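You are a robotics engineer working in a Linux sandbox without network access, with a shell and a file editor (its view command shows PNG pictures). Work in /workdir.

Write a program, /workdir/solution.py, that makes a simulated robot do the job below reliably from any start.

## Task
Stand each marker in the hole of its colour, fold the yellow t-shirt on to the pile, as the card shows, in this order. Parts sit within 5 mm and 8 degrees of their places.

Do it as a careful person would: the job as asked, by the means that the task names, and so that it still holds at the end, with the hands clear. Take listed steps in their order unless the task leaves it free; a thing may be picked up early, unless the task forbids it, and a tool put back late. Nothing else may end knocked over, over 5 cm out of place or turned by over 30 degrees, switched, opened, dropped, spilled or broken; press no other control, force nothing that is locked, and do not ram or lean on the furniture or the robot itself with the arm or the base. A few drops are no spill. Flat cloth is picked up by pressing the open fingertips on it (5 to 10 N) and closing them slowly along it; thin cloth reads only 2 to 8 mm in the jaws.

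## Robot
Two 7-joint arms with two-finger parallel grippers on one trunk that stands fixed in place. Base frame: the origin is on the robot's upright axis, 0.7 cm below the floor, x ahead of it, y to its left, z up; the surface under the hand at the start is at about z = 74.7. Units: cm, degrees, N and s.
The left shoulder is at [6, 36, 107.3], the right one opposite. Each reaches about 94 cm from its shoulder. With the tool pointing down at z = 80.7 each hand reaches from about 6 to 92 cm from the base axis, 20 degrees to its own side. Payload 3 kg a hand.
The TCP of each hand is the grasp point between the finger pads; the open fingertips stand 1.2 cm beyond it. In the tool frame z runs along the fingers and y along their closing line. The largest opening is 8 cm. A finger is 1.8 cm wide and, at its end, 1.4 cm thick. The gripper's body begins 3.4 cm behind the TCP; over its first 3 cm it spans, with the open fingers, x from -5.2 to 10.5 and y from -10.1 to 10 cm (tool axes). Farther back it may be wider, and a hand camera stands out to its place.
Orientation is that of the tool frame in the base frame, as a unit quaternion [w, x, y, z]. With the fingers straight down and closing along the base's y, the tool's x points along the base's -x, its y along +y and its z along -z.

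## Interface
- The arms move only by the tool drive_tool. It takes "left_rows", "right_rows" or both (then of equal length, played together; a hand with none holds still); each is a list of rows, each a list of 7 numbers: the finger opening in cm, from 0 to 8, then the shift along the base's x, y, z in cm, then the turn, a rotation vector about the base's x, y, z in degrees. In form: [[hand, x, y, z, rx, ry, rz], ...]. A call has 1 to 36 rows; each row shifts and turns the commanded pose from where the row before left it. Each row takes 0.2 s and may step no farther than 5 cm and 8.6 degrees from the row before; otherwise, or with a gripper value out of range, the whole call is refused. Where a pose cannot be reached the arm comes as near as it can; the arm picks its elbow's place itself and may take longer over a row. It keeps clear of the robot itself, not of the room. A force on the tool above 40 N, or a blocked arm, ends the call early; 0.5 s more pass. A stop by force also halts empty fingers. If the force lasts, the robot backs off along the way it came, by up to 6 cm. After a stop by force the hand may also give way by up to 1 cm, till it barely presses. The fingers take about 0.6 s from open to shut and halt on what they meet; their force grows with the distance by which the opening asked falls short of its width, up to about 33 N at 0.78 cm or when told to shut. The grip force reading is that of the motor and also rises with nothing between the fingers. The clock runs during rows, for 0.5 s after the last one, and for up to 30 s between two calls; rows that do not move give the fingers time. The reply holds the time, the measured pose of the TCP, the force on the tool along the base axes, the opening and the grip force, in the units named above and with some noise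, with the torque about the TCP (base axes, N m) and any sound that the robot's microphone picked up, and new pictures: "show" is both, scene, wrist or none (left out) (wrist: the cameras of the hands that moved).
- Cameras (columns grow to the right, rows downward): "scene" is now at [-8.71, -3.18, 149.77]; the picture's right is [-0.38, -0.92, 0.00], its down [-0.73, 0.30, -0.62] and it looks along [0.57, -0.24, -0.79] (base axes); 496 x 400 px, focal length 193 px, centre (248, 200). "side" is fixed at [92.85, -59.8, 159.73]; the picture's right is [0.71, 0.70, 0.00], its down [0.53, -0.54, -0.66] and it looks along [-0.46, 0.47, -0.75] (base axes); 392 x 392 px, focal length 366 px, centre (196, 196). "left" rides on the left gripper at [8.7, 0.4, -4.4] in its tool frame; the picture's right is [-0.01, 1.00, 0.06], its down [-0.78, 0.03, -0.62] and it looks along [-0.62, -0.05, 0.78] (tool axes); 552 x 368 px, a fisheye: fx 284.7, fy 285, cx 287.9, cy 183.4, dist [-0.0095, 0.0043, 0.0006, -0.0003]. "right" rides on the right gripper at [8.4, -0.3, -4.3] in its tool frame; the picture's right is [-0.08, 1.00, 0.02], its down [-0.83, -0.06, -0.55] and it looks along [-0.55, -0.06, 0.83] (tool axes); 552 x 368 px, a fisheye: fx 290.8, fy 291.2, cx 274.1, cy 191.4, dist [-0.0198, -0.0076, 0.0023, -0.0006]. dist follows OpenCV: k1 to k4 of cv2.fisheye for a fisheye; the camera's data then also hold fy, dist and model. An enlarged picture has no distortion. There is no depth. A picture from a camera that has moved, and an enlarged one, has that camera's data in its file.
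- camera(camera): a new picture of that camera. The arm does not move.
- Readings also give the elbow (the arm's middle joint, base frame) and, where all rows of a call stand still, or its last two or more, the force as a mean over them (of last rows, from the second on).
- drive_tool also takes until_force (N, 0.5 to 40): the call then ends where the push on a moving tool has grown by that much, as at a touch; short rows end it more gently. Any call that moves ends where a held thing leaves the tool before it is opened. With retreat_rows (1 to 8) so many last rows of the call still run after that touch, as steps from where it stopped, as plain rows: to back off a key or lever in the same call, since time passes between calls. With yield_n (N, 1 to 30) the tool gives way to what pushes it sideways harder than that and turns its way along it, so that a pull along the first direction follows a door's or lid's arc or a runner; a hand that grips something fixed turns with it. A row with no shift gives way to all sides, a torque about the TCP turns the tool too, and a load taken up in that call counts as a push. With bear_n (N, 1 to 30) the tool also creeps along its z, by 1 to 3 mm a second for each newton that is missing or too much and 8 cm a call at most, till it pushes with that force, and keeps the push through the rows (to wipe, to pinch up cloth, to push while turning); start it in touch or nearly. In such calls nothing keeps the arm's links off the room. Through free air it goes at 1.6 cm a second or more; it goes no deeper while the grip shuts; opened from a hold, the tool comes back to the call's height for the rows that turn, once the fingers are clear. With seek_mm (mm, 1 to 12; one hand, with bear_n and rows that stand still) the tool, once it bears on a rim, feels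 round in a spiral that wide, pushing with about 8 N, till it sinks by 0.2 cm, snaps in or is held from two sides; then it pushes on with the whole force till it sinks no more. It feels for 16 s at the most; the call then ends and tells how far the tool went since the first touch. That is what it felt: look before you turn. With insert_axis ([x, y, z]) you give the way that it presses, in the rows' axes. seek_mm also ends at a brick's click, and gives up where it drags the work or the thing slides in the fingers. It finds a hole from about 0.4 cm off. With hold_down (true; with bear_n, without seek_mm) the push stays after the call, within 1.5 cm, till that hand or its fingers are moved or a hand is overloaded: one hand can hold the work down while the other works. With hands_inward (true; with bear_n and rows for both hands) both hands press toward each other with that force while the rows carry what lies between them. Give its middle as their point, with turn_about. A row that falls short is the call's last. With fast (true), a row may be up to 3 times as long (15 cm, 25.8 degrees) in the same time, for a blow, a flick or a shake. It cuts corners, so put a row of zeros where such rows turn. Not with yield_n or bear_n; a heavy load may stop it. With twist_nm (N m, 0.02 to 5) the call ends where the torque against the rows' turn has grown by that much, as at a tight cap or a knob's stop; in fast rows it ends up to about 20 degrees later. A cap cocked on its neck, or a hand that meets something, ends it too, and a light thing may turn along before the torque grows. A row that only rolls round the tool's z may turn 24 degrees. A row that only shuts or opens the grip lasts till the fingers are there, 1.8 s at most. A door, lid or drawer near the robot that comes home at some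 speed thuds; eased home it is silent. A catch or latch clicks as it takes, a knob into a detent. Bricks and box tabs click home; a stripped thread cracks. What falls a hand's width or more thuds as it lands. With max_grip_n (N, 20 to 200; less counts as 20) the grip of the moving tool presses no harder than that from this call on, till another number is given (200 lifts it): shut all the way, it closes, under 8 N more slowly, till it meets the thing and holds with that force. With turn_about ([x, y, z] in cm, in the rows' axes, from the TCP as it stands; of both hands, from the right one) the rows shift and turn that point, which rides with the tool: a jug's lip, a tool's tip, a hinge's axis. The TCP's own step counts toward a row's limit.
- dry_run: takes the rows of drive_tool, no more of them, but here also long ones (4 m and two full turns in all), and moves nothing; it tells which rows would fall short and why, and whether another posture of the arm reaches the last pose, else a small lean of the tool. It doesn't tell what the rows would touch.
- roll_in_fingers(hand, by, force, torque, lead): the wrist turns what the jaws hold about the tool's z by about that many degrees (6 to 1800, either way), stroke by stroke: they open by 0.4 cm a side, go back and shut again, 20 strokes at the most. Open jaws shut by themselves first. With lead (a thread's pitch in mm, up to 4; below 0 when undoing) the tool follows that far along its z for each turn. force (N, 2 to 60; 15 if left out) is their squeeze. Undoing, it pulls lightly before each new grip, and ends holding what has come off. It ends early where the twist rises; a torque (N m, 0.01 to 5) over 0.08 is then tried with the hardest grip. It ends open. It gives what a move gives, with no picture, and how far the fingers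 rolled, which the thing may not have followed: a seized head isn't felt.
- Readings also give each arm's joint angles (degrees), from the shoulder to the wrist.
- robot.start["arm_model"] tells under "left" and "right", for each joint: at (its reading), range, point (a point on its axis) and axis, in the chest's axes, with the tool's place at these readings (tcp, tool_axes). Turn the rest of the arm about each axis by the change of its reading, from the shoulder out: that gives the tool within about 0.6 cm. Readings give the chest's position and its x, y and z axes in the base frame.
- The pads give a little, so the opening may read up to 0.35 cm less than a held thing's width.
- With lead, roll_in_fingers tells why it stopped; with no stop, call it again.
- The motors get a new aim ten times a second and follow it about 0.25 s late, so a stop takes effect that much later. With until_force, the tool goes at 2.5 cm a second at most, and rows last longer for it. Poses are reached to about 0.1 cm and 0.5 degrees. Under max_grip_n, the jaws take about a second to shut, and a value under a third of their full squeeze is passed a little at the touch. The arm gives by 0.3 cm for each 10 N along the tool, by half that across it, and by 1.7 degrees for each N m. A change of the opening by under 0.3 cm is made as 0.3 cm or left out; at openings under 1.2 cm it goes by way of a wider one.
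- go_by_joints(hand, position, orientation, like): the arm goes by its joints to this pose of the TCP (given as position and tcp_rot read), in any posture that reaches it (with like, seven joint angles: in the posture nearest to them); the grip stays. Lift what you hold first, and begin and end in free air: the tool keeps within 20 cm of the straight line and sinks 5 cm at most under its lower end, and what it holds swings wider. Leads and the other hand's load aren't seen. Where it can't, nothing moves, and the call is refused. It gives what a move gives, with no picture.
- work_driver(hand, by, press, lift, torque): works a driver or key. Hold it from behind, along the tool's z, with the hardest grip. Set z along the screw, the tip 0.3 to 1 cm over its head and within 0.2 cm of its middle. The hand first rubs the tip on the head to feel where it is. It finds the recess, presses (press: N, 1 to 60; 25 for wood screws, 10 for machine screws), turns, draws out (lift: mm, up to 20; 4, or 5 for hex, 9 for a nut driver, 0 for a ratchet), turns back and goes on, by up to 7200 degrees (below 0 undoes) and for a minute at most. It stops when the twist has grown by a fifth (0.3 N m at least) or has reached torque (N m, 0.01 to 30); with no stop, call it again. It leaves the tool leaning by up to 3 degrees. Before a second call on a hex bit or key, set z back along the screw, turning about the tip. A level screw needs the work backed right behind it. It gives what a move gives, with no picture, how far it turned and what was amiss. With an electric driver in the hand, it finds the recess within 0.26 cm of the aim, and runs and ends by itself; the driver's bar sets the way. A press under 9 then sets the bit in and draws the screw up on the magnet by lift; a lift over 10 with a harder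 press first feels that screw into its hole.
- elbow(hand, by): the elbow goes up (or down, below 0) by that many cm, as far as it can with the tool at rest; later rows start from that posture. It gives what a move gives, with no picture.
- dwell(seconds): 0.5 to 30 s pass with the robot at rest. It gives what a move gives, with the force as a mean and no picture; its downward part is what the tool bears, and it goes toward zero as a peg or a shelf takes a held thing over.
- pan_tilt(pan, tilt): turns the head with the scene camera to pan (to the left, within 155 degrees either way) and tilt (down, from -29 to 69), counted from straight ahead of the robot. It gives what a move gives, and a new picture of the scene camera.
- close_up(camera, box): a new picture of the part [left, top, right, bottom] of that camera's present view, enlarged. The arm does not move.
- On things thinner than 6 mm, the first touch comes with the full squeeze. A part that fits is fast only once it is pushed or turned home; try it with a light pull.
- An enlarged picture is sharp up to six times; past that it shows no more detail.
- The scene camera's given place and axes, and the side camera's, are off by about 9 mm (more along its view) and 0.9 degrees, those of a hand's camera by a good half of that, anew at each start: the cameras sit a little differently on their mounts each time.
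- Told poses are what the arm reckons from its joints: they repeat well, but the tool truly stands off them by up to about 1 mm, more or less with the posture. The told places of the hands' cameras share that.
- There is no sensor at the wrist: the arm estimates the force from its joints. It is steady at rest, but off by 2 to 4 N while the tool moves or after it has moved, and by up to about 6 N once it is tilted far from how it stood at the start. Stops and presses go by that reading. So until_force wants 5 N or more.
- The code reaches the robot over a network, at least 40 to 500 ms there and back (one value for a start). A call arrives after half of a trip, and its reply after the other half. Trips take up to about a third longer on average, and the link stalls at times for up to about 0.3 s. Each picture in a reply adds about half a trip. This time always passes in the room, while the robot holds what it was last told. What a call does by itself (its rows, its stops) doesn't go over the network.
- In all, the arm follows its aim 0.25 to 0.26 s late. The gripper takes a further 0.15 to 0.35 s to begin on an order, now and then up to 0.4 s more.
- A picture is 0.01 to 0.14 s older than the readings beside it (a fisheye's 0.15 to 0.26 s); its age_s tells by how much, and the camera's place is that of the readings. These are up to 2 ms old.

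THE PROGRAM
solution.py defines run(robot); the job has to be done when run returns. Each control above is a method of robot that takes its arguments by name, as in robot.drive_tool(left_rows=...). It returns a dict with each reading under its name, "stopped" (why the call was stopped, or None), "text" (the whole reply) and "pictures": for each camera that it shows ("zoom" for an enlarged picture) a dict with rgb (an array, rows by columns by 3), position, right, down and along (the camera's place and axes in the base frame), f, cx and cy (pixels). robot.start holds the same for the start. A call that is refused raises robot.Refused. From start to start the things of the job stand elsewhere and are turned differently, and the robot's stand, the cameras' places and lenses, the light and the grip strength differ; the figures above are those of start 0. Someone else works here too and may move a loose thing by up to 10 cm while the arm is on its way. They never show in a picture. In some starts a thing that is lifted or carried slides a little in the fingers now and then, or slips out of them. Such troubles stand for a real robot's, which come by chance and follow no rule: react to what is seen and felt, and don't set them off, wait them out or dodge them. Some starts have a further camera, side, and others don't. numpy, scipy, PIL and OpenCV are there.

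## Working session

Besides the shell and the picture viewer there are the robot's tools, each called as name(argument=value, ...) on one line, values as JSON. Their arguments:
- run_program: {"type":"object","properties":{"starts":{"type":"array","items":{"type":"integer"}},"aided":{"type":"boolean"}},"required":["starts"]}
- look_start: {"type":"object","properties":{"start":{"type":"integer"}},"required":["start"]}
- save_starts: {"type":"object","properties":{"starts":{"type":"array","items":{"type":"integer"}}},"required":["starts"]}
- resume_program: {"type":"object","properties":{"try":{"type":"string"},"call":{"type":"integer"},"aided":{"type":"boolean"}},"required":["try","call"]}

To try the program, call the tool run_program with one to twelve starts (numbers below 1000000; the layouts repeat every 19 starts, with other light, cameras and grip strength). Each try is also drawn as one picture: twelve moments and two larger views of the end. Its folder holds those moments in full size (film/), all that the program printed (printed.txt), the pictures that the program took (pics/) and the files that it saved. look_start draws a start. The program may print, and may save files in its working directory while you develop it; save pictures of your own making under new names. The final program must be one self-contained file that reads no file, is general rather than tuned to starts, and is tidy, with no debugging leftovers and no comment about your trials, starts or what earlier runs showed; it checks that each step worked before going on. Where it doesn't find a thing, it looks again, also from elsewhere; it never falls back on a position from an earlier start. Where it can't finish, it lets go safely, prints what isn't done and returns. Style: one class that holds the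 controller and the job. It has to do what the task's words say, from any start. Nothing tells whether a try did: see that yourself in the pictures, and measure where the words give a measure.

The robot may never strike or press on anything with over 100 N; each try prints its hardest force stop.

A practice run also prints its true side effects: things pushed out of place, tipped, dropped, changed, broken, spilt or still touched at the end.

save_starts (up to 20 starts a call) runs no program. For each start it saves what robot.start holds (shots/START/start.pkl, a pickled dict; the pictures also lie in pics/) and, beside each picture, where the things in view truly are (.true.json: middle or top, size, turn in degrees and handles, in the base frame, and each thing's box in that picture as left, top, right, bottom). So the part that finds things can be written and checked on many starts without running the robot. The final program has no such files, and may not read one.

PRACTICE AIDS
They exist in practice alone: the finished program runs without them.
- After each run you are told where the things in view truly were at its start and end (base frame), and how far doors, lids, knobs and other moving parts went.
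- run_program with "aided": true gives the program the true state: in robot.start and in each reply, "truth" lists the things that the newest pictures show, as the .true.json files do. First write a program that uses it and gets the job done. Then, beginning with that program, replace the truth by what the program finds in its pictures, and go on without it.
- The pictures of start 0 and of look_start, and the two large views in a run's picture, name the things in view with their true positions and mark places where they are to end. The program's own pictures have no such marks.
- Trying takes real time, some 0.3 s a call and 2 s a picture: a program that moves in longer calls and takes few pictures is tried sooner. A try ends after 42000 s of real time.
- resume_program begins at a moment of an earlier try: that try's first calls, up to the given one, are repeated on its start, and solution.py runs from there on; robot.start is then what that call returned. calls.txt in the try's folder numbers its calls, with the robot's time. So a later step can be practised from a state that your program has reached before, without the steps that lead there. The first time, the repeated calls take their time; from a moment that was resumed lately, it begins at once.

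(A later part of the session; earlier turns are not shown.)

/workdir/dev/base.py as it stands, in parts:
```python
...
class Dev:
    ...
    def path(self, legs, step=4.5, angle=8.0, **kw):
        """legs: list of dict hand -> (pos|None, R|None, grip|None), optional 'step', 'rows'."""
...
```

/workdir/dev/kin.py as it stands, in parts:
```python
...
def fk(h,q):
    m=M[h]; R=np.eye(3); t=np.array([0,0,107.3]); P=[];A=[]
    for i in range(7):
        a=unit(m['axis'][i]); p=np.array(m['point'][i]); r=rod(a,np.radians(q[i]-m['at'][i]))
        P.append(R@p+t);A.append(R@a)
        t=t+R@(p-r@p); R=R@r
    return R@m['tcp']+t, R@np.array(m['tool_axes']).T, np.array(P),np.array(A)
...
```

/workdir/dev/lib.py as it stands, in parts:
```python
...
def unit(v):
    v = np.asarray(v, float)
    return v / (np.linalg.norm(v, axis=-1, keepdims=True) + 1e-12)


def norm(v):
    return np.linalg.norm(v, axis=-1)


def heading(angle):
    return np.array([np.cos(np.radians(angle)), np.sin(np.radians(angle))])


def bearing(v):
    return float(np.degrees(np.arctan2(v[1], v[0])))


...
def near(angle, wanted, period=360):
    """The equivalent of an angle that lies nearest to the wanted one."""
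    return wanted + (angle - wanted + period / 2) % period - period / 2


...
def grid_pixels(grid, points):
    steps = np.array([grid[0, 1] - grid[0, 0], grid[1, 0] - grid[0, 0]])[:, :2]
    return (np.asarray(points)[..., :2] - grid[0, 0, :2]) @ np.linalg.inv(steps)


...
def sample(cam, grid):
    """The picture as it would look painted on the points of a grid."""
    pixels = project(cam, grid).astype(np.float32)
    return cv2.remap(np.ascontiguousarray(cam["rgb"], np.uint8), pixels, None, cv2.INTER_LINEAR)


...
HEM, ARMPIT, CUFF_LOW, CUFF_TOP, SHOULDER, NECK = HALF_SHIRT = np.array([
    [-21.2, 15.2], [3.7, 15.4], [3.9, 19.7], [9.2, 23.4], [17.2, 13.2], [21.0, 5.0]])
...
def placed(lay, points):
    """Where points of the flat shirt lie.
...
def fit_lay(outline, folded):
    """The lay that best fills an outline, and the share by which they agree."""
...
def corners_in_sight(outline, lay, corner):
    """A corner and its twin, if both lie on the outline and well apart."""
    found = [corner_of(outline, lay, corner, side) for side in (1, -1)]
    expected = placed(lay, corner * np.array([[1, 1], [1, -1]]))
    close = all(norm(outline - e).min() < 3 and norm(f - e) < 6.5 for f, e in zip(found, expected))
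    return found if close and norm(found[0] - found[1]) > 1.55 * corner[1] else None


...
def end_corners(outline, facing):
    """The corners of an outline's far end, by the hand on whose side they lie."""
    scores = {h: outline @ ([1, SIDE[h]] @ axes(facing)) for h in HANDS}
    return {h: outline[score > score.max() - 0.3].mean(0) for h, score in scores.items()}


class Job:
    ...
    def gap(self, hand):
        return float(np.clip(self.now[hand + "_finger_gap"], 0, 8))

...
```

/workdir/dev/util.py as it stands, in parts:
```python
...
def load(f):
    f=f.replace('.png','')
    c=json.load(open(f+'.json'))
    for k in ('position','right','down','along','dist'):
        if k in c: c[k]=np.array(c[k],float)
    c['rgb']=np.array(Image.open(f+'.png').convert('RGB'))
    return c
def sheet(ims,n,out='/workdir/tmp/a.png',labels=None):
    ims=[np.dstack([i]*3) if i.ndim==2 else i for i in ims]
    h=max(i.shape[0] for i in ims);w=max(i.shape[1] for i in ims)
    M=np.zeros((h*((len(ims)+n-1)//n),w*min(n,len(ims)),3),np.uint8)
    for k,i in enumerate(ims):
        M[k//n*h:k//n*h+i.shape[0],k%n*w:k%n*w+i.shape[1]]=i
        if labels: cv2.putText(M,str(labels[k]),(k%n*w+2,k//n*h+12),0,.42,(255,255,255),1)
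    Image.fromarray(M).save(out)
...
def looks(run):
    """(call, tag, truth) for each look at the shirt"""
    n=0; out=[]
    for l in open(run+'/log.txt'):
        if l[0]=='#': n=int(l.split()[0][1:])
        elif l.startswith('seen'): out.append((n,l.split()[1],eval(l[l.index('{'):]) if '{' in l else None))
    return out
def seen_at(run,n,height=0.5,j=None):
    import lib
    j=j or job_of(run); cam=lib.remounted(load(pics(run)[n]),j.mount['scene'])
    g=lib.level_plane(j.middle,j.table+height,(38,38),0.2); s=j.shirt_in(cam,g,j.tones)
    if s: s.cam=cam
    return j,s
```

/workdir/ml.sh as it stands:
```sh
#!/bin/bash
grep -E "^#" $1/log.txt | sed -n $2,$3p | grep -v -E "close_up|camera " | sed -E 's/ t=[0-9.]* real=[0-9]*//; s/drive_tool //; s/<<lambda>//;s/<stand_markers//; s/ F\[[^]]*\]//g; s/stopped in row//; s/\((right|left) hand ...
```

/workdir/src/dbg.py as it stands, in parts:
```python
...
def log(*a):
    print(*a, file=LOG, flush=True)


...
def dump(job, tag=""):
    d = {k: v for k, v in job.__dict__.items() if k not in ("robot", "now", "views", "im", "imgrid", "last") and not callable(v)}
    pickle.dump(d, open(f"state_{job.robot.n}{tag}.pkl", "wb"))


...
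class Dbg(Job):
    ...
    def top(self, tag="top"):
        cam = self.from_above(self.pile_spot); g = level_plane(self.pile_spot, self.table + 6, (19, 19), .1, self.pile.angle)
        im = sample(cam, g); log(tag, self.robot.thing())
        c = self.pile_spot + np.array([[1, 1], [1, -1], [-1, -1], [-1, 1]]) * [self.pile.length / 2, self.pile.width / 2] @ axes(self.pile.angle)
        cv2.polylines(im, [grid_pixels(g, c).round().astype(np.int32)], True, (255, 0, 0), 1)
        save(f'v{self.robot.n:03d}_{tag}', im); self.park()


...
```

View /workdir/tmp/a.png

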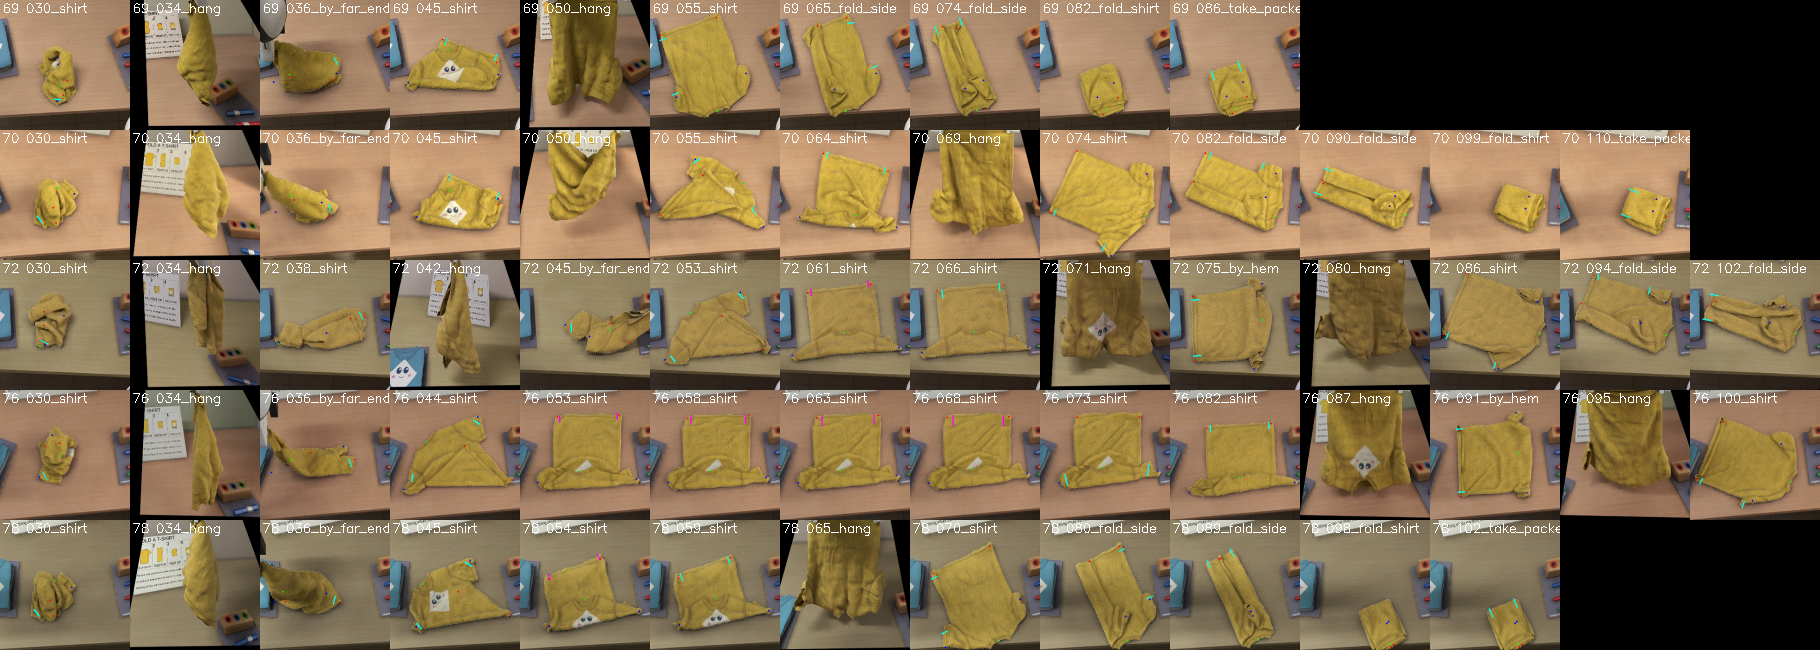

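```bash
cd /workdir; for s in 72 76 78; do grep -E "^pinch False" runs/030_start$s/log.txt | sed 's/array//g; s/  */ /g' | cut -c1-170 | head -3; done; ./ml.sh runs/030_start72 62 63 q;  ./ml.sh runs/030_start76 54 55 q;  ./ml.sh runs/030_start76 59 60; ./ml.sh runs/030_start78 55 56 q; echo;  ./ml.sh runs/030_start72 81 112 q | grep -v park; ./ml.sh runs/030_start75 49 53 q
```

```text
pinch False {'left': ([ 68.38, 0.67, 74.65, -82.17, 0. , 0. , 3. ]), 'right': ([ 72.16, -25.77, 77.15, 97.83, 24. , 0. , 3. ])} [7.98, 8.0]
pinch False {'left': ([ 67.12, 2.97, 82.92, -88.07, 0. , 0. , 3. ]), 'right': ([ 68.29, -23.66, 77.94, 91.93, -20. , 0. , 3. ])} [8.0, 8.0]
pinch False {'left': ([ 66.52, 2.41, 81.1 , -87.9 , 0. , 0. , 3.6 ]), 'right': ([ 66.72, -22.83, 76.18, 92.1 , 0. , 0. , 3.6 ])} [8.0, 8.0]
pinch False {'left': ([ 66.13, 1.85, 79.91, -87.88, 0. , 0. , 4.2 ]), 'right': ([ 66.92, -22.11, 76.18, 92.12, 0. , 0. , 4.2 ])} [8.0, 8.0]
pinch False {'left': ([ 54.6 , 20.71, 75.09, -67.84, 0. , 0. , 3. ]), 'right': ([ 63.73, -2.12, 75.09, 112.16, 0. , 0. , 3. ])} [7.98, 8.0]
#62 travel<pinch<pinch l[68.41,0.61,74.56] gap3.0 q[22,57,10,81,-12,43,-46] r[72.0,-25.77,76.91] gap3.0 q[-6,51,23,92,-54,55,-50] 
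#63 pinch<pinch<spread_by_hem l[68.43,0.6,74.52] gap0.19 q[22,57,10,81,-12,42,-46] r[72.13,-26.72,74.81] gap0.04 q[-6,53,22,91,-55,54,-50] 
#54 travel<pinch<pinch l[67.05,2.91,82.99] gap2.99 q[49,46,-25,91,24,48,-73] r[68.13,-23.64,78.07] gap2.98 q[2,40,7,107,28,34,-108] 
#55 pinch<pinch<spread_by_hem l[67.11,2.92,76.23] gap0.0 q[46,54,-21,88,26,43,-74] r[68.12,-22.87,76.27] gap0.31 q[2,43,8,106,27,33,-108] 
#59 travel<pinch<pinch l[66.44,2.4,80.89] gap3.62 r[66.84,-22.77,76.05] gap3.59 
#60 pinch<pinch<spread_by_hem l[66.47,2.46,77.15] gap0.0 r[66.79,-22.75,76.03] gap0.41 
#55 travel<pinch<pinch l[54.58,20.61,75.15] gap3.0 q[44,34,-22,130,35,21,-76] r[63.77,-2.21,75.15] gap3.0 q[9,52,23,95,-29,39,-65] 
#56 pinch<pinch<spread_by_hem l[54.6,20.59,75.13] gap0.5 q[44,34,-21,131,36,21,-76] r[63.76,-2.19,75.08] gap0.0 q[9,52,23,95,-29,39,-65] 

#81 carry<spread_by_hem<spread_shirt l[58.19,-0.9,118.96] gap0.38 q[-16,28,67,81,-26,88,-40] r[58.18,-29.29,118.79] gap0.27 q[-7,-7,13,109,2,78,-84] 
#82 carry<lay_out<spread_by_hem l[48.46,5.87,79.31] gap0.38 q[-6,33,38,130,-42,30,45] r[74.03,-4.72,78.73] gap0.27 q[164,-99,-90,68,-98,86,-109] 
#83 let_go<put_down<put_down l[48.5,5.85,93.17] gap3.5 q[-24,14,59,132,-18,42,28] r[74.02,-4.72,93.17] gap3.46 q[163,-81,-92,69,-81,90,-108] 
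#87 travel<pinch<pinch l[48.43,7.03,75.35] gap2.96 q[12,33,19,130,-29,20,-54] r[34.63,-14.84,74.69] gap2.96 q[26,22,2,157,-40,1,-4] 
#88 pinch<pinch<fold_side l[48.54,6.95,74.88] gap0.34 q[12,34,18,130,-30,20,-53] r[34.67,-14.87,74.58] gap0.19 q[25,22,2,157,-40,1,-4] 
#89 carry<fold_over<fold_side l[61.05,2.7,76.71] gap0.3 q[14,63,23,68,-14,83,-72] r[55.93,-21.97,77.22] gap0.19 q[-13,40,25,112,-2,57,-59] 
#92 let_go<fold_over<fold_side l[63.94,1.8,92.9] gap3.5 q[14,53,25,61,-12,96,-73] r[58.71,-22.95,93.03] gap3.5 q[-16,27,28,105,3,77,-60] 
#95 travel<pinch<pinch l[75.67,-2.53,74.73] gap2.96 q[10,73,27,59,-10,43,-64] r[69.24,-26.1,74.72] gap3.0 q[-14,49,24,102,-31,36,-44] 
#96 pinch<pinch<fold_side l[75.76,-2.69,74.71] gap0.27 q[10,73,27,58,-10,44,-64] r[69.26,-26.08,74.72] gap0.42 q[-14,49,23,102,-31,36,-44] 
#97 carry<fold_over<fold_side l[61.98,1.93,77.37] gap0.27 q[45,44,-19,114,-41,-8,-11] r[54.96,-21.75,77.76] gap0.38 q[22,28,-9,130,-108,12,49] 
#100 let_go<fold_over<fold_side l[59.02,2.8,92.73] gap3.46 q[36,18,-8,128,-37,6,-22] r[52.0,-20.87,92.93] gap3.5 q[23,-1,-7,148,-66,18,5] 
#103 travel<pinch<pinch l[55.24,8.07,90.09] gap3.69 q[30,14,0,131,-7,26,26] r[67.19,3.7,89.85] gap3.69 q[35,58,-11,53,22,87,-146] 
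#104 travel<pinch<pinch l[55.49,7.6,85.02] gap3.69 q[31,22,-1,130,-8,20,27] r[67.27,3.98,81.13] gap3.69 q[30,65,0,52,13,79,-144] 
#105 travel<pinch<pinch l[55.63,7.19,75.89] gap3.69 q[33,35,-3,126,-10,10,29] r[67.23,3.85,74.93] gap3.69 q[29,72,1,48,13,76,-144] 
#106 pinch<pinch<fold_hem_up l[55.8,7.21,75.03] gap3.19 q[33,37,-3,125,-10,9,29] r[67.13,3.87,74.73] gap3.19 q[30,72,1,48,13,75,-144] STOP  5  passed its limit at 40 N (the readings are from
#107 pinch<pinch<fold_hem_up l[55.81,7.2,75.06] gap0.27 q[33,36,-3,125,-10,9,29] r[67.13,3.86,74.74] gap0.27 q[30,72,1,48,13,75,-144] 
#108 carry<fold_over<fold_hem_up l[54.49,0.59,82.09] gap0.27 q[68,33,-28,122,27,19,9] r[66.01,-3.04,82.45] gap0.27 q[26,49,0,80,12,65,-150] 
#109 carry<fold_over<fold_hem_up l[53.07,-6.28,88.78] gap0.27 q[79,30,-36,118,19,27,21] r[64.54,-9.95,88.99] gap0.27 q[24,35,-2,93,12,66,-154] 
#110 carry<fold_over<fold_hem_up l[47.91,-34.35,77.85] gap0.27 q[84,75,-37,59,15,39,56] r[59.59,-35.49,87.99] gap0.27 q[3,21,-7,118,22,57,-190] 
#49 carry<lay_out<spread_by_hem l[34.62,10.98,94.11] gap0.2 q[22,-17,21,158,10,39,28] r[62.71,6.36,92.23] gap0.2 q[66,43,-38,86,29,60,-154] 
#50 carry<lay_out<spread_by_hem l[34.49,9.0,92.37] gap0.2 q[22,-12,23,157,9,35,32] r[62.59,4.45,90.56] gap0.2 q[67,43,-39,90,30,57,-157] 
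#51 carry<lay_out<spread_by_hem l[34.48,8.55,92.1] gap0.2 q[22,-11,24,156,8,34,32] r[62.33,2.63,88.88] gap0.2 q[66,42,-38,94,31,54,-158] 
#52 carry<lay_out<spread_by_hem l[34.41,7.52,91.13] gap0.2 q[22,-9,25,155,7,33,35] r[62.33,1.29,87.76] gap0.2 q[66,42,-38,96,31,52,-160] 
#53 carry<lay_out<spread_by_hem l[34.32,6.77,90.46] gap0.2 q[21,-7,25,155,6,32,37] r[62.13,0.11,86.61] gap0.2 q[65,42,-37,98,32,51,-161] 
```

```bash
cd /workdir; grep -A1 -E "^#10[3-6] " runs/030_start72/log.txt | grep -E "TEXT|STOP" | cut -c1-330; cat dev/kin.py; python3 - <<'E'
import pickle,numpy as np
np.set_printoptions(precision=1,suppress=True,linewidth=200)
s=pickle.load(open('/workdir/shots/1/start.pkl','rb')); m=s['arm_model']['right']; print(m.keys() if isinstance(m,dict) else type(m)); print([j['range'] for j in m['joints']] if 'joints' in m else m)
E
grep -c "meet the other" runs/0*/log.txt | grep -v ":0" | tr '\n' ' '
```

```text
   TEXT left hand out of reach, approached as far as the arm can: row 23 (row 23: the arm would meet the other arm; short by 1.0 cm and 0.0 degrees) | left joints allow a turn about the tool's z of: [270.0, -140.0] | right joints allow a turn about the tool's z of: [40.0, -70.0]
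   TEXT left hand out of reach, approached as far as the arm can: row 2 (row 2: the arm would meet the other arm; short by 3.3 cm and 0.0 degrees) | left joints allow a turn about the tool's z of: [260.0, -90.0] | right joints allow a turn about the tool's z of: [0.0, -70.0]
#106 t=354.0 real=2445 drive_tool pinch<pinch<fold_hem_up l[55.8, 7.21, 75.03] F[-0.5, -0.5, -0.5] gap3.19 q[33, 37, -3, 125, -10, 9, 29] r[67.13, 3.87, 74.73] F[-1.3, 0.6, 3.3] gap3.19 q[30, 72, 1, 48, 13, 75, -144] STOP stopped in row 5 (left hand): the force on the tool passed its limit at 40 N (the readings are from after th
   TEXT left joints allow a turn about the tool's z of: [280.0, -140.0] | right joints allow a turn about the tool's z of: [40.0, -70.0] | stops so far: 1, the hardest at 40 N | stopped in row 5 (left hand): the force on the tool passed its limit at 40 N (the readings are from after the stop); the commanded pose is now the measu
import pickle, numpy as np
from scipy.spatial.transform import Rotation
from scipy.optimize import least_squares
from base import *
M=pickle.load(open('/workdir/shots/0/start.pkl','rb'))['arm_model']
def rod(a,t):
    K=np.array([[0,-a[2],a[1]],[a[2],0,-a[0]],[-a[1],a[0],0]]); return np.eye(3)+np.sin(t)*K+(1-np.cos(t))*K@K
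def fk(h,q):
    m=M[h]; R=np.eye(3); t=np.array([0,0,107.3]); P=[];A=[]
    for i in range(7):
        a=unit(m['axis'][i]); p=np.array(m['point'][i]); r=rod(a,np.radians(q[i]-m['at'][i]))
        P.append(R@p+t);A.append(R@a)
        t=t+R@(p-r@p); R=R@r
    return R@m['tcp']+t, R@np.array(m['tool_axes']).T, np.array(P),np.array(A)
def ik(h,p,R,q0,it=60):
    rg=np.array(M[h]['range']); q=np.array(q0,float)
    for k in range(it):
        t,r,P,A=fk(h,q)
        e=np.r_[(p-t)/30,Rotation.from_matrix(R@r.T).as_rotvec()]
        J=np.r_[np.cross(A,t-P).T/30,A.T]
        Ji=J.T@np.linalg.inv(J@J.T+1e-3*np.eye(6))
        g=np.maximum(0,rg[:,0]+30-q)-np.maximum(0,q-rg[:,1]+30); 
        dq=np.degrees(Ji@e)+(np.eye(7)-Ji@J)@g*(0.3 if k<it-10 else 0)
        q=np.clip(q+dq/max(1,abs(dq).max()/15),rg[:,0],rg[:,1])
    return q,np.linalg.norm(e)*30,np.minimum(q-rg[:,0],rg[:,1]-q).min()
dict_keys(['at', 'range', 'point', 'axis', 'slides', 'tcp', 'tool_axes'])
{'at': [-28.36, -33.91, 0.18, 154.55, 0.14, 59.44, -28.29], 'range': [[-164.0, 164.0], [-99.0, 99.0], [-164.0, 164.0], [6.0, 174.0], [-164.0, 164.0], [-33.0, 179.0], [-209.0, 119.0]], 'point': [[6.0, -36.0, 0.0], [6.0, -36.0, 0.0], [-9.51, -27.63, 26.23], [-3.48, -30.86, 30.83], [29.33, -48.48, 18.35], [29.33, -48.48, 18.35], [37.07, -52.64, 7.64]], 'axis': [[0.0, 0.0, 1.0], [0.475, 0.88, 0.0], [-0.491, 0.265, 0.8299], [0.4726, 0.8813, -0.0018], [0.7578, -0.4074, -0.5097], [0.4738, 0.8806, 0.0004], [-0.001, 0.001, -1.0]], 'slides': [False, False, False, False, False, False, False], 'tcp': [37.06, -52.63, -2.36], 'tool_axes': [[-1.0, -0.0001, 0.001], [-0.0001, 1.0, 0.001], [-0.001, 0.001, -1.0]]}
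runs/022_start0/log.txt:1 runs/022_start1/log.txt:1 runs/022_start11/log.txt:1 runs/023_start1/log.txt:1 runs/024_start15/log.txt:4 runs/025_start39/log.txt:1 runs/025_start53/log.txt:1 runs/027_start38/log.txt:7 runs/030_start72/log.txt:4 runs/030_start75/log.txt:5 runs/030_start79/log.txt:1 
```

```bash
cd /workdir/dev; cat > t20.py <<'E'
from kin import *; import glob,re
def segs(h,q):
    t,R,P,A=fk(h,q); fl=t-10*R[:,2]
    return {'up':(P[1],P[3]),'fore':(P[3],P[5]),'wr':(P[5],P[6]),'neck':(t-24*R[:,2],fl),'hand':(t-7*R[:,2]-8*R[:,1],t-7*R[:,2]+8*R[:,1])}
rows=[]
for r in sorted(glob.glob('/workdir/runs/0[23]*_*')):
    if not glob.glob(r+'/log.txt'): continue
    L=open(r+'/log.txt').readlines()+['']
    for l,nx in zip(L,L[1:]):
        f=re.findall(r' ([lr])(\[[^]]*\]) F\[[^]]*\] gap[-0-9.]* q(\[[^]]*\])',l)
        if l[0]!='#' or len(f)<2: continue
        a,b=segs('left',eval(f[0][2])),segs('right',eval(f[1][2]))
        d=min((np.linalg.norm(np.linspace(*a[i],12)[:,None]-np.linspace(*b[k],12),axis=-1).min(),i,k) for i in a for k in b)
        ev='meet the other' in nx
        if ev or d[0]<17: rows.append((round(d[0],1),ev,d[1],d[2],r[-11:],l.split()[0],l.split()[4][:22],np.round(eval(f[0][1])).astype(int).tolist(),np.round(eval(f[1][1])).astype(int).tolist(),eval(f[0][2])[2],eval(f[1][2])[2]))
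seen=set()
for x in sorted(rows):
    if (x[1],x[4]) not in seen: print(*x)
    seen.add((x[1],x[4]))
E
python3 t20.py | cut -c1-130 | head -40
```

```text
7.1 True hand wr 027_start38 #3 travel<pinch<pinch [31, 0, 98] [42, -6, 97] 72 -78
9.9 False neck neck /023_start1 #49 travel<pinch<fold_side [69, -10, 83] [56, -36, 83] 18 3
10.3 False hand hand /021_start3 #120 travel<pinch<pinch [72, 3, 77] [74, -2, 77] 22 -3
10.4 False hand hand 021_start11 #164 carry<fold_hem_up<fold [33, -3, 78] [28, -10, 78] 34 -14
10.6 False hand hand /021_start5 #94 let_go<pinch<pinch [66, 17, 93] [69, 12, 94] 36 -12
10.8 True neck neck /023_start1 #51 carry<fold_side<<lambd [64, -6, 83] [45, -27, 83] 56 9
11.2 False neck fore 030_start70 #96 let_go<fold_over<fold_ [35, -21, 93] [46, -25, 93] -41 -23
11.3 False fore neck 024_start10 #36 let_go<lay_out<<lambda [62, 5, 93] [35, 5, 93] -26 98
11.3 False hand hand /021_start0 #137 let_go<pinch<pinch [67, 1, 94] [65, -6, 94] 8 16
11.9 False fore neck /021_start4 #76 let_go<lay_out<spread_ [61, 14, 94] [34, 12, 94] -20 112
12.0 False fore neck 023_start16 #57 carry<fold_hem_up<<lam [49, 34, 84] [37, 27, 84] -33 36
12.0 False fore neck 030_start76 #89 let_go<lay_out<spread_ [61, 8, 94] [33, 6, 94] -38 101
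12.1 True neck fore 022_start11 #39 carry<hang_up<spread_b [35, -11, 103] [63, -12, 105] 117 -33
12.5 False neck fore 025_start38 #169 let_go<fold_hem_up<fol [30, -22, 94] [48, -30, 96] -28 18
12.6 False hand hand 025_start53 #199 let_go<pinch<pinch [77, -12, 93] [60, -35, 93] -11 57
12.6 True neck fore /022_start1 #39 carry<hang_up<spread_b [38, -13, 106] [66, -13, 107] 118 16
12.8 False fore neck 024_start13 #35 let_go<lay_out<<lambda [61, 11, 93] [34, 9, 93] -14 116
12.8 False hand hand /021_start2 #116 let_go<fold_hem_up<fol [25, 9, 93] [27, -2, 93] -70 -80
12.9 False fore neck /022_start0 #35 let_go<lay_out<<lambda [64, 8, 95] [36, 6, 94] -14 49
12.9 False fore neck /023_start0 #35 let_go<lay_out<<lambda [62, 5, 95] [34, 5, 94] -11 60
12.9 False neck neck 025_start39 #1119 pinch<pinch<spread_by_ [56, -20, 75] [38, -33, 77] 27 41
13.1 False neck fore 024_start15 #58 let_go<fold_hem_up<<la [39, -32, 93] [51, -38, 96] 33 -44
13.3 False hand hand 021_start12 #140 let_go<fold_hem_up<fol [36, -8, 93] [34, -19, 93] 34 -24
13.3 True neck fore 030_start72 #109 carry<fold_over<fold_h [53, -6, 89] [65, -10, 89] -36 -2
13.4 False fore neck /024_start9 #35 let_go<lay_out<<lambda [67, 8, 93] [39, 5, 93] -6 57
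13.4 False fore neck 024_start18 #64 carry<lay_on_pile<<lam [50, 47, 83] [46, 32, 83] -4 -6
13.4 False fore neck 029_start67 #71 let_go<lay_out<spread_ [64, 4, 93] [37, 4, 93] -8 32
13.4 False hand fore 021_start16 #79 carry<lay_out<spread_b [39, 20, 120] [67, 22, 120] 15 27
13.4 False neck neck 030_start69 #47 pinch<pinch<spread_by_ [62, -10, 75] [55, -33, 76] 2 16
13.4 True neck fore /022_start0 #39 carry<hang_up<spread_b [37, -5, 108] [65, -2, 108] 117 7
13.5 False fore neck 025_start48 #130 let_go<lay_out<spread_ [63, 4, 93] [35, 4, 93] -7 110
13.6 False fore neck 024_start14 #35 let_go<lay_out<<lambda [61, 12, 95] [33, 9, 94] -11 112
13.6 False fore neck 029_start57 #71 let_go<lay_out<spread_ [64, 8, 94] [36, 6, 94] -18 62
13.8 False fore neck 023_start12 #35 let_go<lay_out<<lambda [66, 2, 94] [38, 2, 94] -1 97
13.8 False hand hand 025_start43 #223 let_go<fold_hem_up<fol [25, 3, 93] [29, -9, 93] -20 52
13.9 False fore neck 025_start47 #132 let_go<lay_out<spread_ [67, 8, 93] [39, 5, 93] -9 53
13.9 False hand hand 030_start78 #92 carry<fold_over<fold_h [22, -2, 78] [27, -13, 77] 25 2
14.0 False neck fore /023_start2 #35 let_go<lay_out<<lambda [38, -9, 94] [66, -11, 94] 8 5
14.0 True neck fore 024_start15 #62 carry<take_packet<<lam [45, -19, 96] [59, -27, 97] 10 -12
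14.2 False neck fore /022_start2 #35 let_go<lay_out<<lambda [38, -10, 94] [66, -12, 94] 6 5
```

```bash
cd /workdir; ./ml.sh runs/030_start70 100 126 q | grep -v park; for s in 69 70 76 78; do grep -E "^(box|pinch|pile|top)" runs/030_start$s/log.txt | tail -4 | sed -E "s/array//g; s/  */ /g; s/([0-9]\.[0-9][0-9])[0-9]*/\1/g; s/np.float64//g" | cut -c1-200 | grep -v ^top; done; python3 - <<'E'
import glob,re,collections
T=collections.defaultdict(list)
for r in glob.glob('/workdir/runs/030_*'):
    t0=r0=0
    for l in open(r+'/log.txt'):
        if l[0]=='#':
            p=l.split(); t,re_=float(p[1][2:]),float(p[2][5:]); T['<'.join(p[4].split('<')[:2])].append((t-t0,re_-r0)); t0,r0=t,re_
for k,v in sorted(T.items(),key=lambda kv:-sum(x[1] for x in kv[1]))[:14]: print(k,len(v),round(sum(x[0] for x in v)/len(v),1),round(sum(x[1] for x in v)/12),end=' | ')
E
```

```text
#100 travel<from_above<look_at_pile l[57.17,38.65,105.55] gap7.94 q[-18,12,17,103,-4,92,0] 
#102 travel<slide_pile<fold_shirt l[63.77,44.76,76.1] gap7.94 q[-30,45,22,102,-14,54,-156] 
#103 slide_pile<fold_shirt<guarded l[63.79,44.8,75.31] gap7.94 q[-30,46,22,102,-14,53,-155] STOP  5  changed by as much as was asked; the commanded pose now lies on the row's line,as far alo
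#104 slide_pile<fold_shirt<guarded l[63.79,44.78,75.28] gap7.94 q[-30,46,22,102,-14,53,-155] 
#105 slide_pile<fold_shirt<guarded l[58.42,40.03,75.32] gap7.94 q[-30,39,24,117,-14,45,-152] 
#106 slide_pile<fold_shirt<guarded l[60.07,40.82,81.95] gap7.94 q[-33,33,27,114,-10,53,-154] 
#107 travel<from_above<look_at_pile l[51.64,33.84,105.28] gap7.94 q[-26,2,29,116,-1,89,3] 
#111 travel<pinch<pinch l[40.92,-3.27,75.23] gap4.27 q[-82,-44,140,127,98,21,-46] r[52.85,-7.15,75.25] gap4.38 q[18,40,13,111,-4,47,-129] 
#112 pinch<pinch<take_packet l[40.91,-3.39,75.29] gap1.93 q[-82,-44,140,127,100,21,-48] r[52.96,-7.04,75.13] gap1.96 q[18,40,12,111,-4,47,-128] STOP  7 (left hand): the held thing left the t
#113 pinch<pinch<take_packet l[40.9,-3.44,75.36] gap0.94 q[-82,-44,140,127,100,21,-48] r[53.04,-7.0,75.25] gap0.7 q[18,40,12,110,-4,47,-128] 
#114 carry<take_packet<fold_shirt l[41.1,-6.67,104.19] gap0.84 q[-32,-20,79,130,33,43,-28] r[48.0,-16.78,104.18] gap0.66 q[2,-11,17,135,20,62,-116] 
#115 carry<lay_on_pile<fold_shirt l[37.45,36.55,82.43] gap0.84 q[-37,0,35,162,7,31,-69] r[43.19,25.23,82.49] gap0.63 q[52,42,6,104,-6,11,-53] 
#116 carry<lay_on_pile<fold_shirt l[35.94,35.88,80.84] gap0.84 q[-36,4,34,162,2,32,-64] r[41.69,24.5,80.87] gap0.63 q[54,42,5,107,-6,8,-52] 
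#117 let_go<lay_on_pile<fold_shirt l[33.68,34.73,93.21] gap3.53 q[-32,-26,34,161,19,64,-74] r[39.51,23.26,93.14] gap3.53 q[52,25,8,115,-5,18,-51] 
#120 travel<slide_pile<fold_shirt l[58.42,39.98,76.32] gap8.01 q[10,36,-16,116,22,48,-175] 
#121 slide_pile<fold_shirt<guarded l[58.46,40.01,75.33] gap8.01 q[10,38,-15,116,22,47,-175] STOP  5  changed by as much as was asked; the commanded pose now lies on the row's line,as far alo
#122 slide_pile<fold_shirt<guarded l[58.45,39.99,75.28] gap8.01 q[10,38,-15,116,22,47,-175] 
#123 slide_pile<fold_shirt<guarded l[63.62,44.53,75.19] gap7.94 q[4,45,-15,102,20,54,-176] 
#124 slide_pile<fold_shirt<guarded l[65.31,45.62,81.43] gap8.01 q[3,40,-16,100,18,61,-175] 
#126 travel<from_above<top l[56.95,38.62,104.78] gap8.01 q[-14,12,13,104,-4,91,-1] 
pile namespace(middle=([58.44, 20.45]), angle=13.24, length=21.93, width=18.14, rims={-1: (13.29), 1: (13.09)}) middle [ 52.2 -14.27]
box [ 39.6 -12.98] [18.58 23.1 17.91]
pinch True {'left': ([ 46.47, -3.94, 75.75, -71.42, -13.87, -10. , 4.4 ]), 'right': ([ 50.91, -16.26, 75.75, 108.58, -13.87, 10. , 4.4 ])} [0.81, 0.81]
pile namespace(middle=([46.25, 33.9 ]), angle=26.56, length=22.48, width=18.83, rims={-1: (14.1), 1: (13.89)}) middle [51.8 -3.13]
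box [ 43.53 -13.1 ] [68.73 21.47 17.28]
pinch True {'left': ([ 41.25, -3.36, 75.24, -21.27, -15.08, -10. , 4.4 ]), 'right': ([ 52.89, -7.09, 75.24, 158.73, -15.08, 10. , 4.4 ])} [0.94, 0.7]
pile namespace(middle=([45.45, 27.26]), angle=-23.62, length=22.09, width=17.41, rims={-1: (14.7), 1: (14.2)}) middle [51.8 -9.61]
box [ 41.51 -14.8 ] [70.12 21.1 18. ]
pinch True {'left': ([ 39.01, -4.82, 76.59, -19.88, -13.45, -10. , 4.4 ]), 'right': ([ 51.5 , -9.65, 76.59, 160.12, -13.45, 10. , 4.4 ])} [0.92, 0.68]
pile namespace(middle=([50.34, 35.54]), angle=0.0, length=21.95, width=17.99, rims={-1: (13.0), 1: (12.59)}) middle [51.8 3.27]
box [31.61 -4.07] [23.56 22.33 16.62]
pinch True {'left': ([ 38. , 5.2 , 75.52, -66.44, -15.19, -10. , 4.4 ]), 'right': ([ 42.63, -6.04, 75.52, 113.56, -15.19, 10. , 4.4 ])} [0.78, 0.76]
pinch<pinch 97 6.6 726 | carry<lay_out 42 6.8 273 | travel<pinch 116 5.6 199 | carry<hang_up 37 4.1 162 | draw_apart<spread_ends 36 3.9 143 | carry<hang_from 24 4.6 134 | let_go<lay_out 35 3.0 68 | carry<spread_by_far_ends 17 4.0 63 | carry<fold_over 17 3.7 56 | carry<lay_on_pile 7 5.7 50 | carry<trail_down 7 4.8 41 | travel<park 146 4.4 38 | let_go<pinch 16 3.8 37 | let_go<fold_over 15 3.9 35 | 
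```

```bash
cd /workdir; ls runs/030_start70/film | tr '\n' ' '; ls runs/030_start70/s*.png | tr '\n' ' '; python3 - <<'E'
import sys; sys.path.insert(0,'/workdir/dev')
from util import *
ims=[]
for s in (69,70,76,78):
    im=np.array(Image.open(glob.glob(f'/workdir/runs/030_start{s}/v*top.png')[0]).convert('RGB')); ims.append(im[30:350,40:340])
f=sorted(glob.glob('/workdir/runs/030_start70/film/*.png'))
sheet(ims,4)
E
```

```text
00_0s.png 01_18s.png 02_40s.png 03_68s.png 04_92s.png 05_112s.png 06_135s.png 07_169s.png 08_208s.png 09_276s.png 10_335s.png 11_384s.png runs/030_start70/s077.png runs/030_start70/s085.png runs/030_start70/s093.png 
```

View /workdir/tmp/a.png

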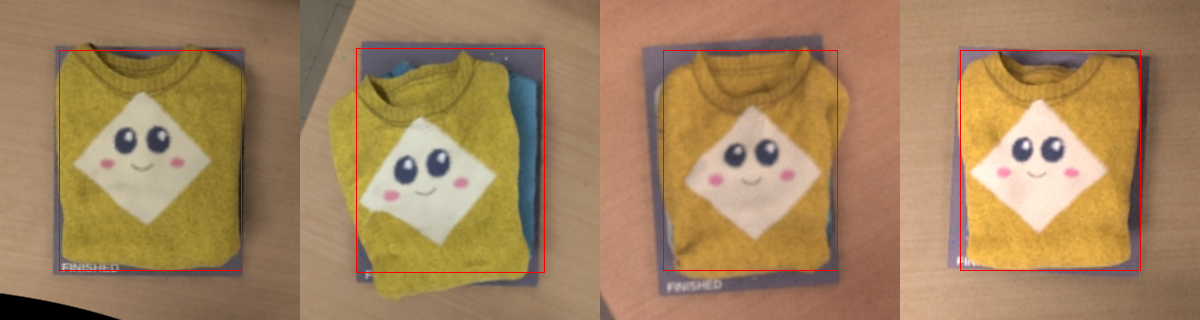

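View /workdir/runs/030_start78/film.png

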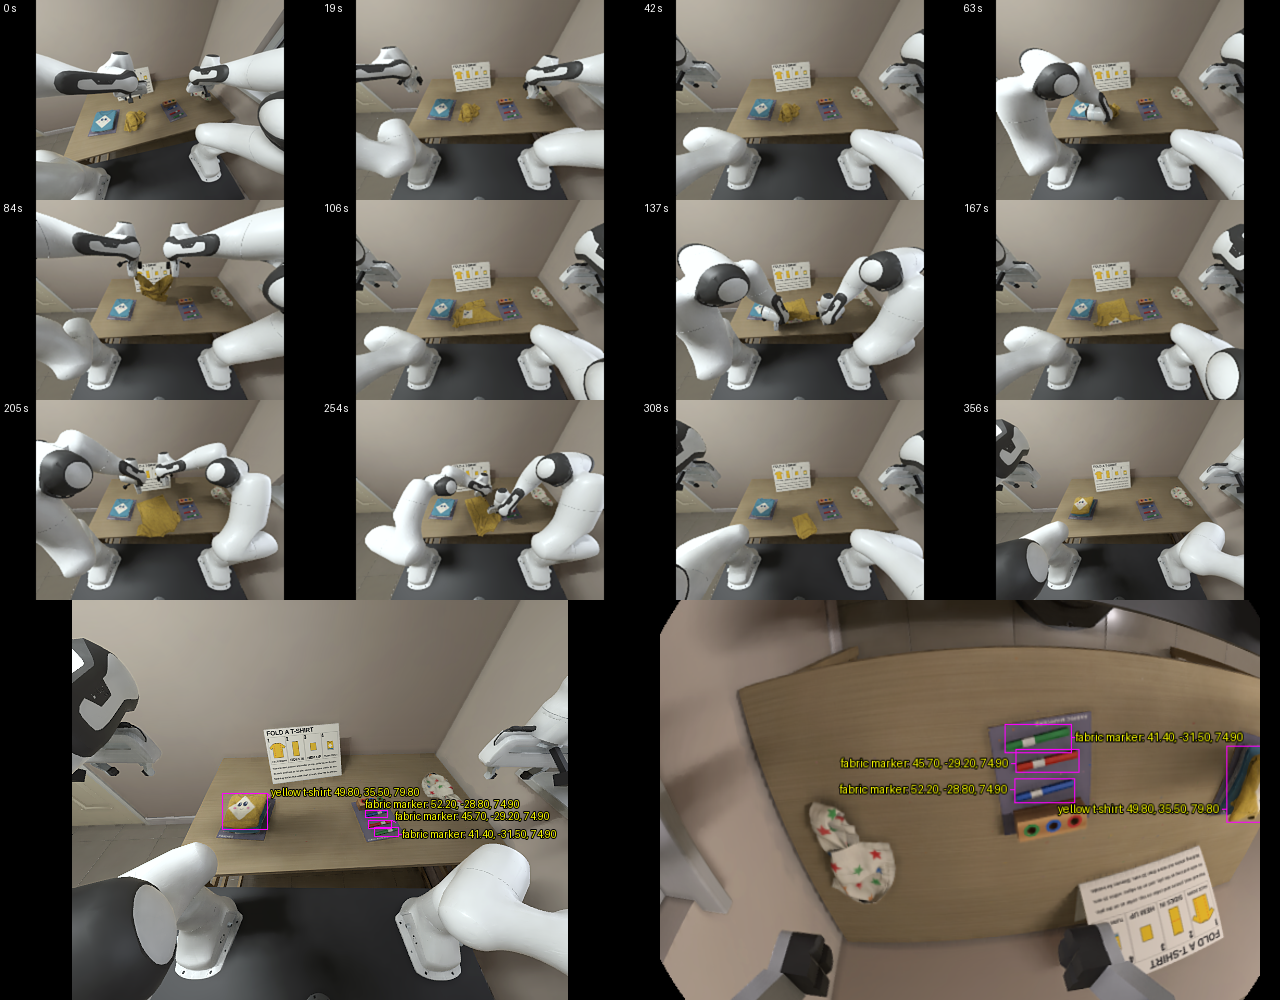

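```bash
cd /workdir/dev; cat > t21.py <<'E'
from util import *; from lib import *; import pickle
D=pickle.load(open('lays.pkl','rb')) if os.path.exists('lays.pkl') else {}
for r in sorted(glob.glob('/workdir/runs/02[1-59]_*')+glob.glob('/workdir/runs/03*')):
    prev=None
    try: LK=looks(r)
    except Exception: continue
    for n,tag,t in LK:
        if tag!='spread_shirt' or not t or 'own_corners' not in t: continue
        c=np.array(t['own_corners']+[t['neck']])[:,:2]
        if prev is not None and norm(c-prev).max()<5: continue
        prev=c; key=(r[-11:].strip('/'),n)
        if key in D: continue
        try: j,s=seen_at(r,n)
        except Exception as e: continue
        if s is None or s.area<560: continue
        f0=fit_lay(s.outline,False); f1=fit_lay(s.outline,True) if f0[1]<.86 else None
        D[key]=dict(outline=s.outline,area=s.area,c=c,f0=f0,f1=f1,im=sample(s.cam,s.grid[::2,::2]),grid=s.grid[::2,::2].astype(np.float32),mask=s.mask[::2,::2],face=s.face_up)
pickle.dump(D,open('lays.pkl','wb')); print(len(D),sum(d['f1'] is not None for d in D.values()))
E
time python3 t21.py; cat > t22.py <<'E'
from util import *; from lib import *; import pickle
D=pickle.load(open('lays.pkl','rb')); ims=[];L=[]
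def tri(s):
    o=s.outline[::3]; d=norm(o[:,None]-o); i,k=np.unravel_index(d.argmax(),d.shape); cloth=s.grid[s.mask][:,:2]
    apex=o[np.abs((o-o[i])@heading(bearing(o[k]-o[i])+90)).argmax()]
    return [apex,max(o[[i,k]],key=lambda e:(norm(cloth-e)<16).sum())]
for key,d in sorted(D.items(),key=lambda kv:abs(near(kv[1]['f1'][0][4],0,180)) if kv[1]['f1'] else 0):
    if not d['f1']: continue
    s=SimpleNamespace(**d); lay,sh=d['f1']; w=abs(near(lay[4],0,180)); hem,cuffs=(corners_in_sight(s.outline,lay,c) for c in (HEM,CUFF_TOP))
    err=lambda p,c: min(norm(np.array(p)-c).max(),norm(np.array(p)[::-1]-c).max())
    if hem and w<15 and sh>.88 and err(hem,s.c[:2])<4: continue
    im=s.im.copy(); P=lambda p:grid_pixels(s.grid,np.array(p)).round().astype(int).tolist()
    for i,c in enumerate(s.c): cv2.circle(im,P(c),2,[(255,0,0),(255,0,0),(0,0,255),(0,0,255),(0,255,0)][i],-1)
    if hem: cv2.line(im,*P(hem),(255,0,0),1)
    if cuffs: cv2.line(im,*P(cuffs),(0,0,255),1)
    for p in tri(s): cv2.circle(im,P(p),5,(255,255,255),1)
    ims.append(im[45:165,20:170]); L.append(f'{key[0][-2:]} w{w:.0f} s{sh:.2f}')
print(len(ims)); sheet(ims,12,labels=L)
E
python3 t22.py
```

```text
114 81
52
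real	0m43.655s
user	0m51.362s
sys	0m0.495s
```

View /workdir/tmp/a.png

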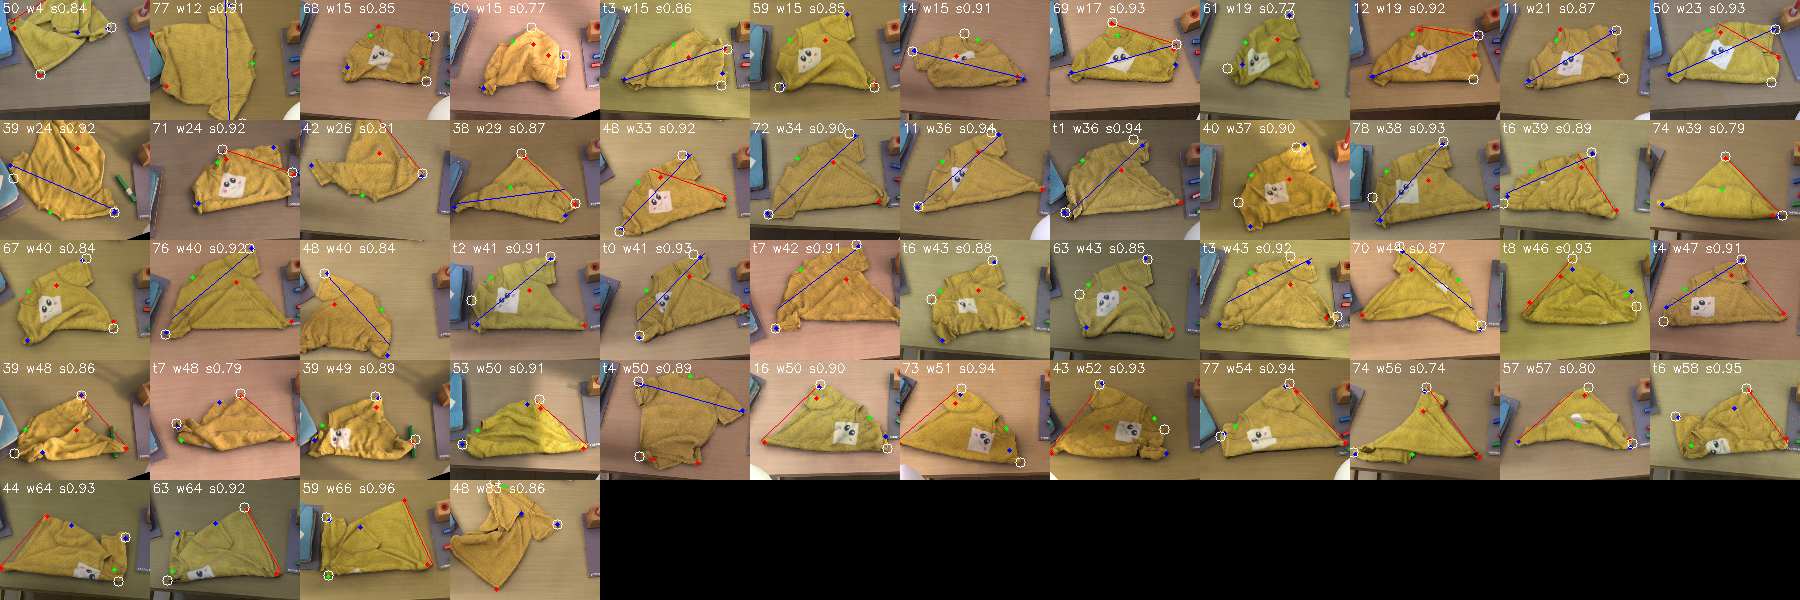

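```bash
cd /workdir/dev; cat > t23.py <<'E'
from util import *; from lib import *; import pickle
D=pickle.load(open('lays.pkl','rb'))
err=lambda p,c: min(norm(np.array(p)-c).max(),norm(np.array(p)[::-1]-c).max())
def rule(s,how,w):
    e=np.array(list(end_corners(s.outline,180).values())); a=bearing(e[1]-e[0])-90
    e=np.array(list(end_corners(s.outline,a+180).values())); cloth=s.grid[s.mask][:,:2]; lay=s.f1[0]
    k={'area':lambda p:-(norm(cloth-p)<16).sum(),'neck':lambda p:norm(placed(lay,NECK*[1,0])-p),'cuff':lambda p:norm(placed(lay,CUFF_TOP*np.array([[1,1],[1,-1]]))-p).min(),'hem':lambda p:-norm(placed(lay,HEM*np.array([[1,1],[1,-1]]))-p).min()}[how]
    c,o=sorted(e,key=k); d=heading(a)+w*unit(o-c); return [c,s.outline[(s.outline@d).argmax()]]
S=[SimpleNamespace(**d,key=k) for k,d in D.items() if d['f1']]
for s in S: s.w=abs(near(s.f1[0][4],0,180)); s.hem,s.cuffs=(corners_in_sight(s.outline,s.f1[0],c) for c in (HEM,CUFF_TOP))
M=[s for s in S if 14<s.w<60]; print(len(M))
for how in('area','neck','cuff','hem'):
    print(how,[(w,[int(sum(err(rule(s,how,w),s.c[2:4])<t for s in M)) for t in (4,8)]) for w in(.2,.4,.6,.8)])
print('model',sum(s.cuffs is not None for s in M),[sum(err(s.cuffs,s.c[2:4])<t for s in M if s.cuffs) for t in (4,8)])
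print([(s.key[0][-2:],round(s.w),round(err(rule(s,'neck',.5),s.c[2:4]))) for s in M if err(rule(s,'neck',.5),s.c[2:4])>8])
print([(round(s.w),round(float(s.f1[1]),2),s.hem and round(err(s.hem,s.c[:2]))) for s in S if not 14<s.w<60])
E
python3 t23.py
```

```text
47
area [(0.2, [18, 24]), (0.4, [19, 24]), (0.6, [18, 24]), (0.8, [19, 25])]
neck [(0.2, [20, 29]), (0.4, [22, 29]), (0.6, [21, 29]), (0.8, [21, 29])]
cuff [(0.2, [20, 29]), (0.4, [23, 30]), (0.6, [23, 31]), (0.8, [23, 31])]
hem [(0.2, [20, 29]), (0.4, [23, 30]), (0.6, [23, 31]), (0.8, [23, 31])]
model 24 [np.int64(15), np.int64(20)]
[('t3', 15, 14), ('t4', 15, 20), ('t4', 50, 27), ('t6', 58, 16), ('t7', 48, 9), ('t8', 46, 11), ('38', 29, 30), ('39', 48, 11), ('39', 24, 32), ('42', 14, 29), ('42', 26, 35), ('57', 57, 32), ('59', 15, 31), ('60', 15, 16), ('61', 19, 31), ('69', 17, 10), ('74', 39, 31), ('77', 54, 9)]
[(2, 0.94, 1), (11, 0.95, 1), (2, 0.95, 1), (0, 0.95, 1), (2, 0.94, 1), (5, 0.94, 1), (5, 0.93, 1), (3, 0.92, 2), (6, 0.92, 1), (0, 0.95, 1), (1, 0.95, 0), (6, 0.96, 2), (0, 0.94, 1), (1, 0.96, 1), (64, 0.93, 1), (6, 0.93, 1), (83, 0.86, None), (4, 0.84, 31), (0, 0.97, 2), (2, 0.91, 1), (66, 0.96, 2), (8, 0.91, 2), (64, 0.92, 2), (3, 0.93, 1), (13, 0.92, 4), (1, 0.91, 1), (0, 0.95, 1), (4, 0.95, 1), (5, 0.96, 1), (6, 0.96, 1), (12, 0.91, None), (7, 0.93, 2), (1, 0.95, 1), (9, 0.94, 3)]
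```

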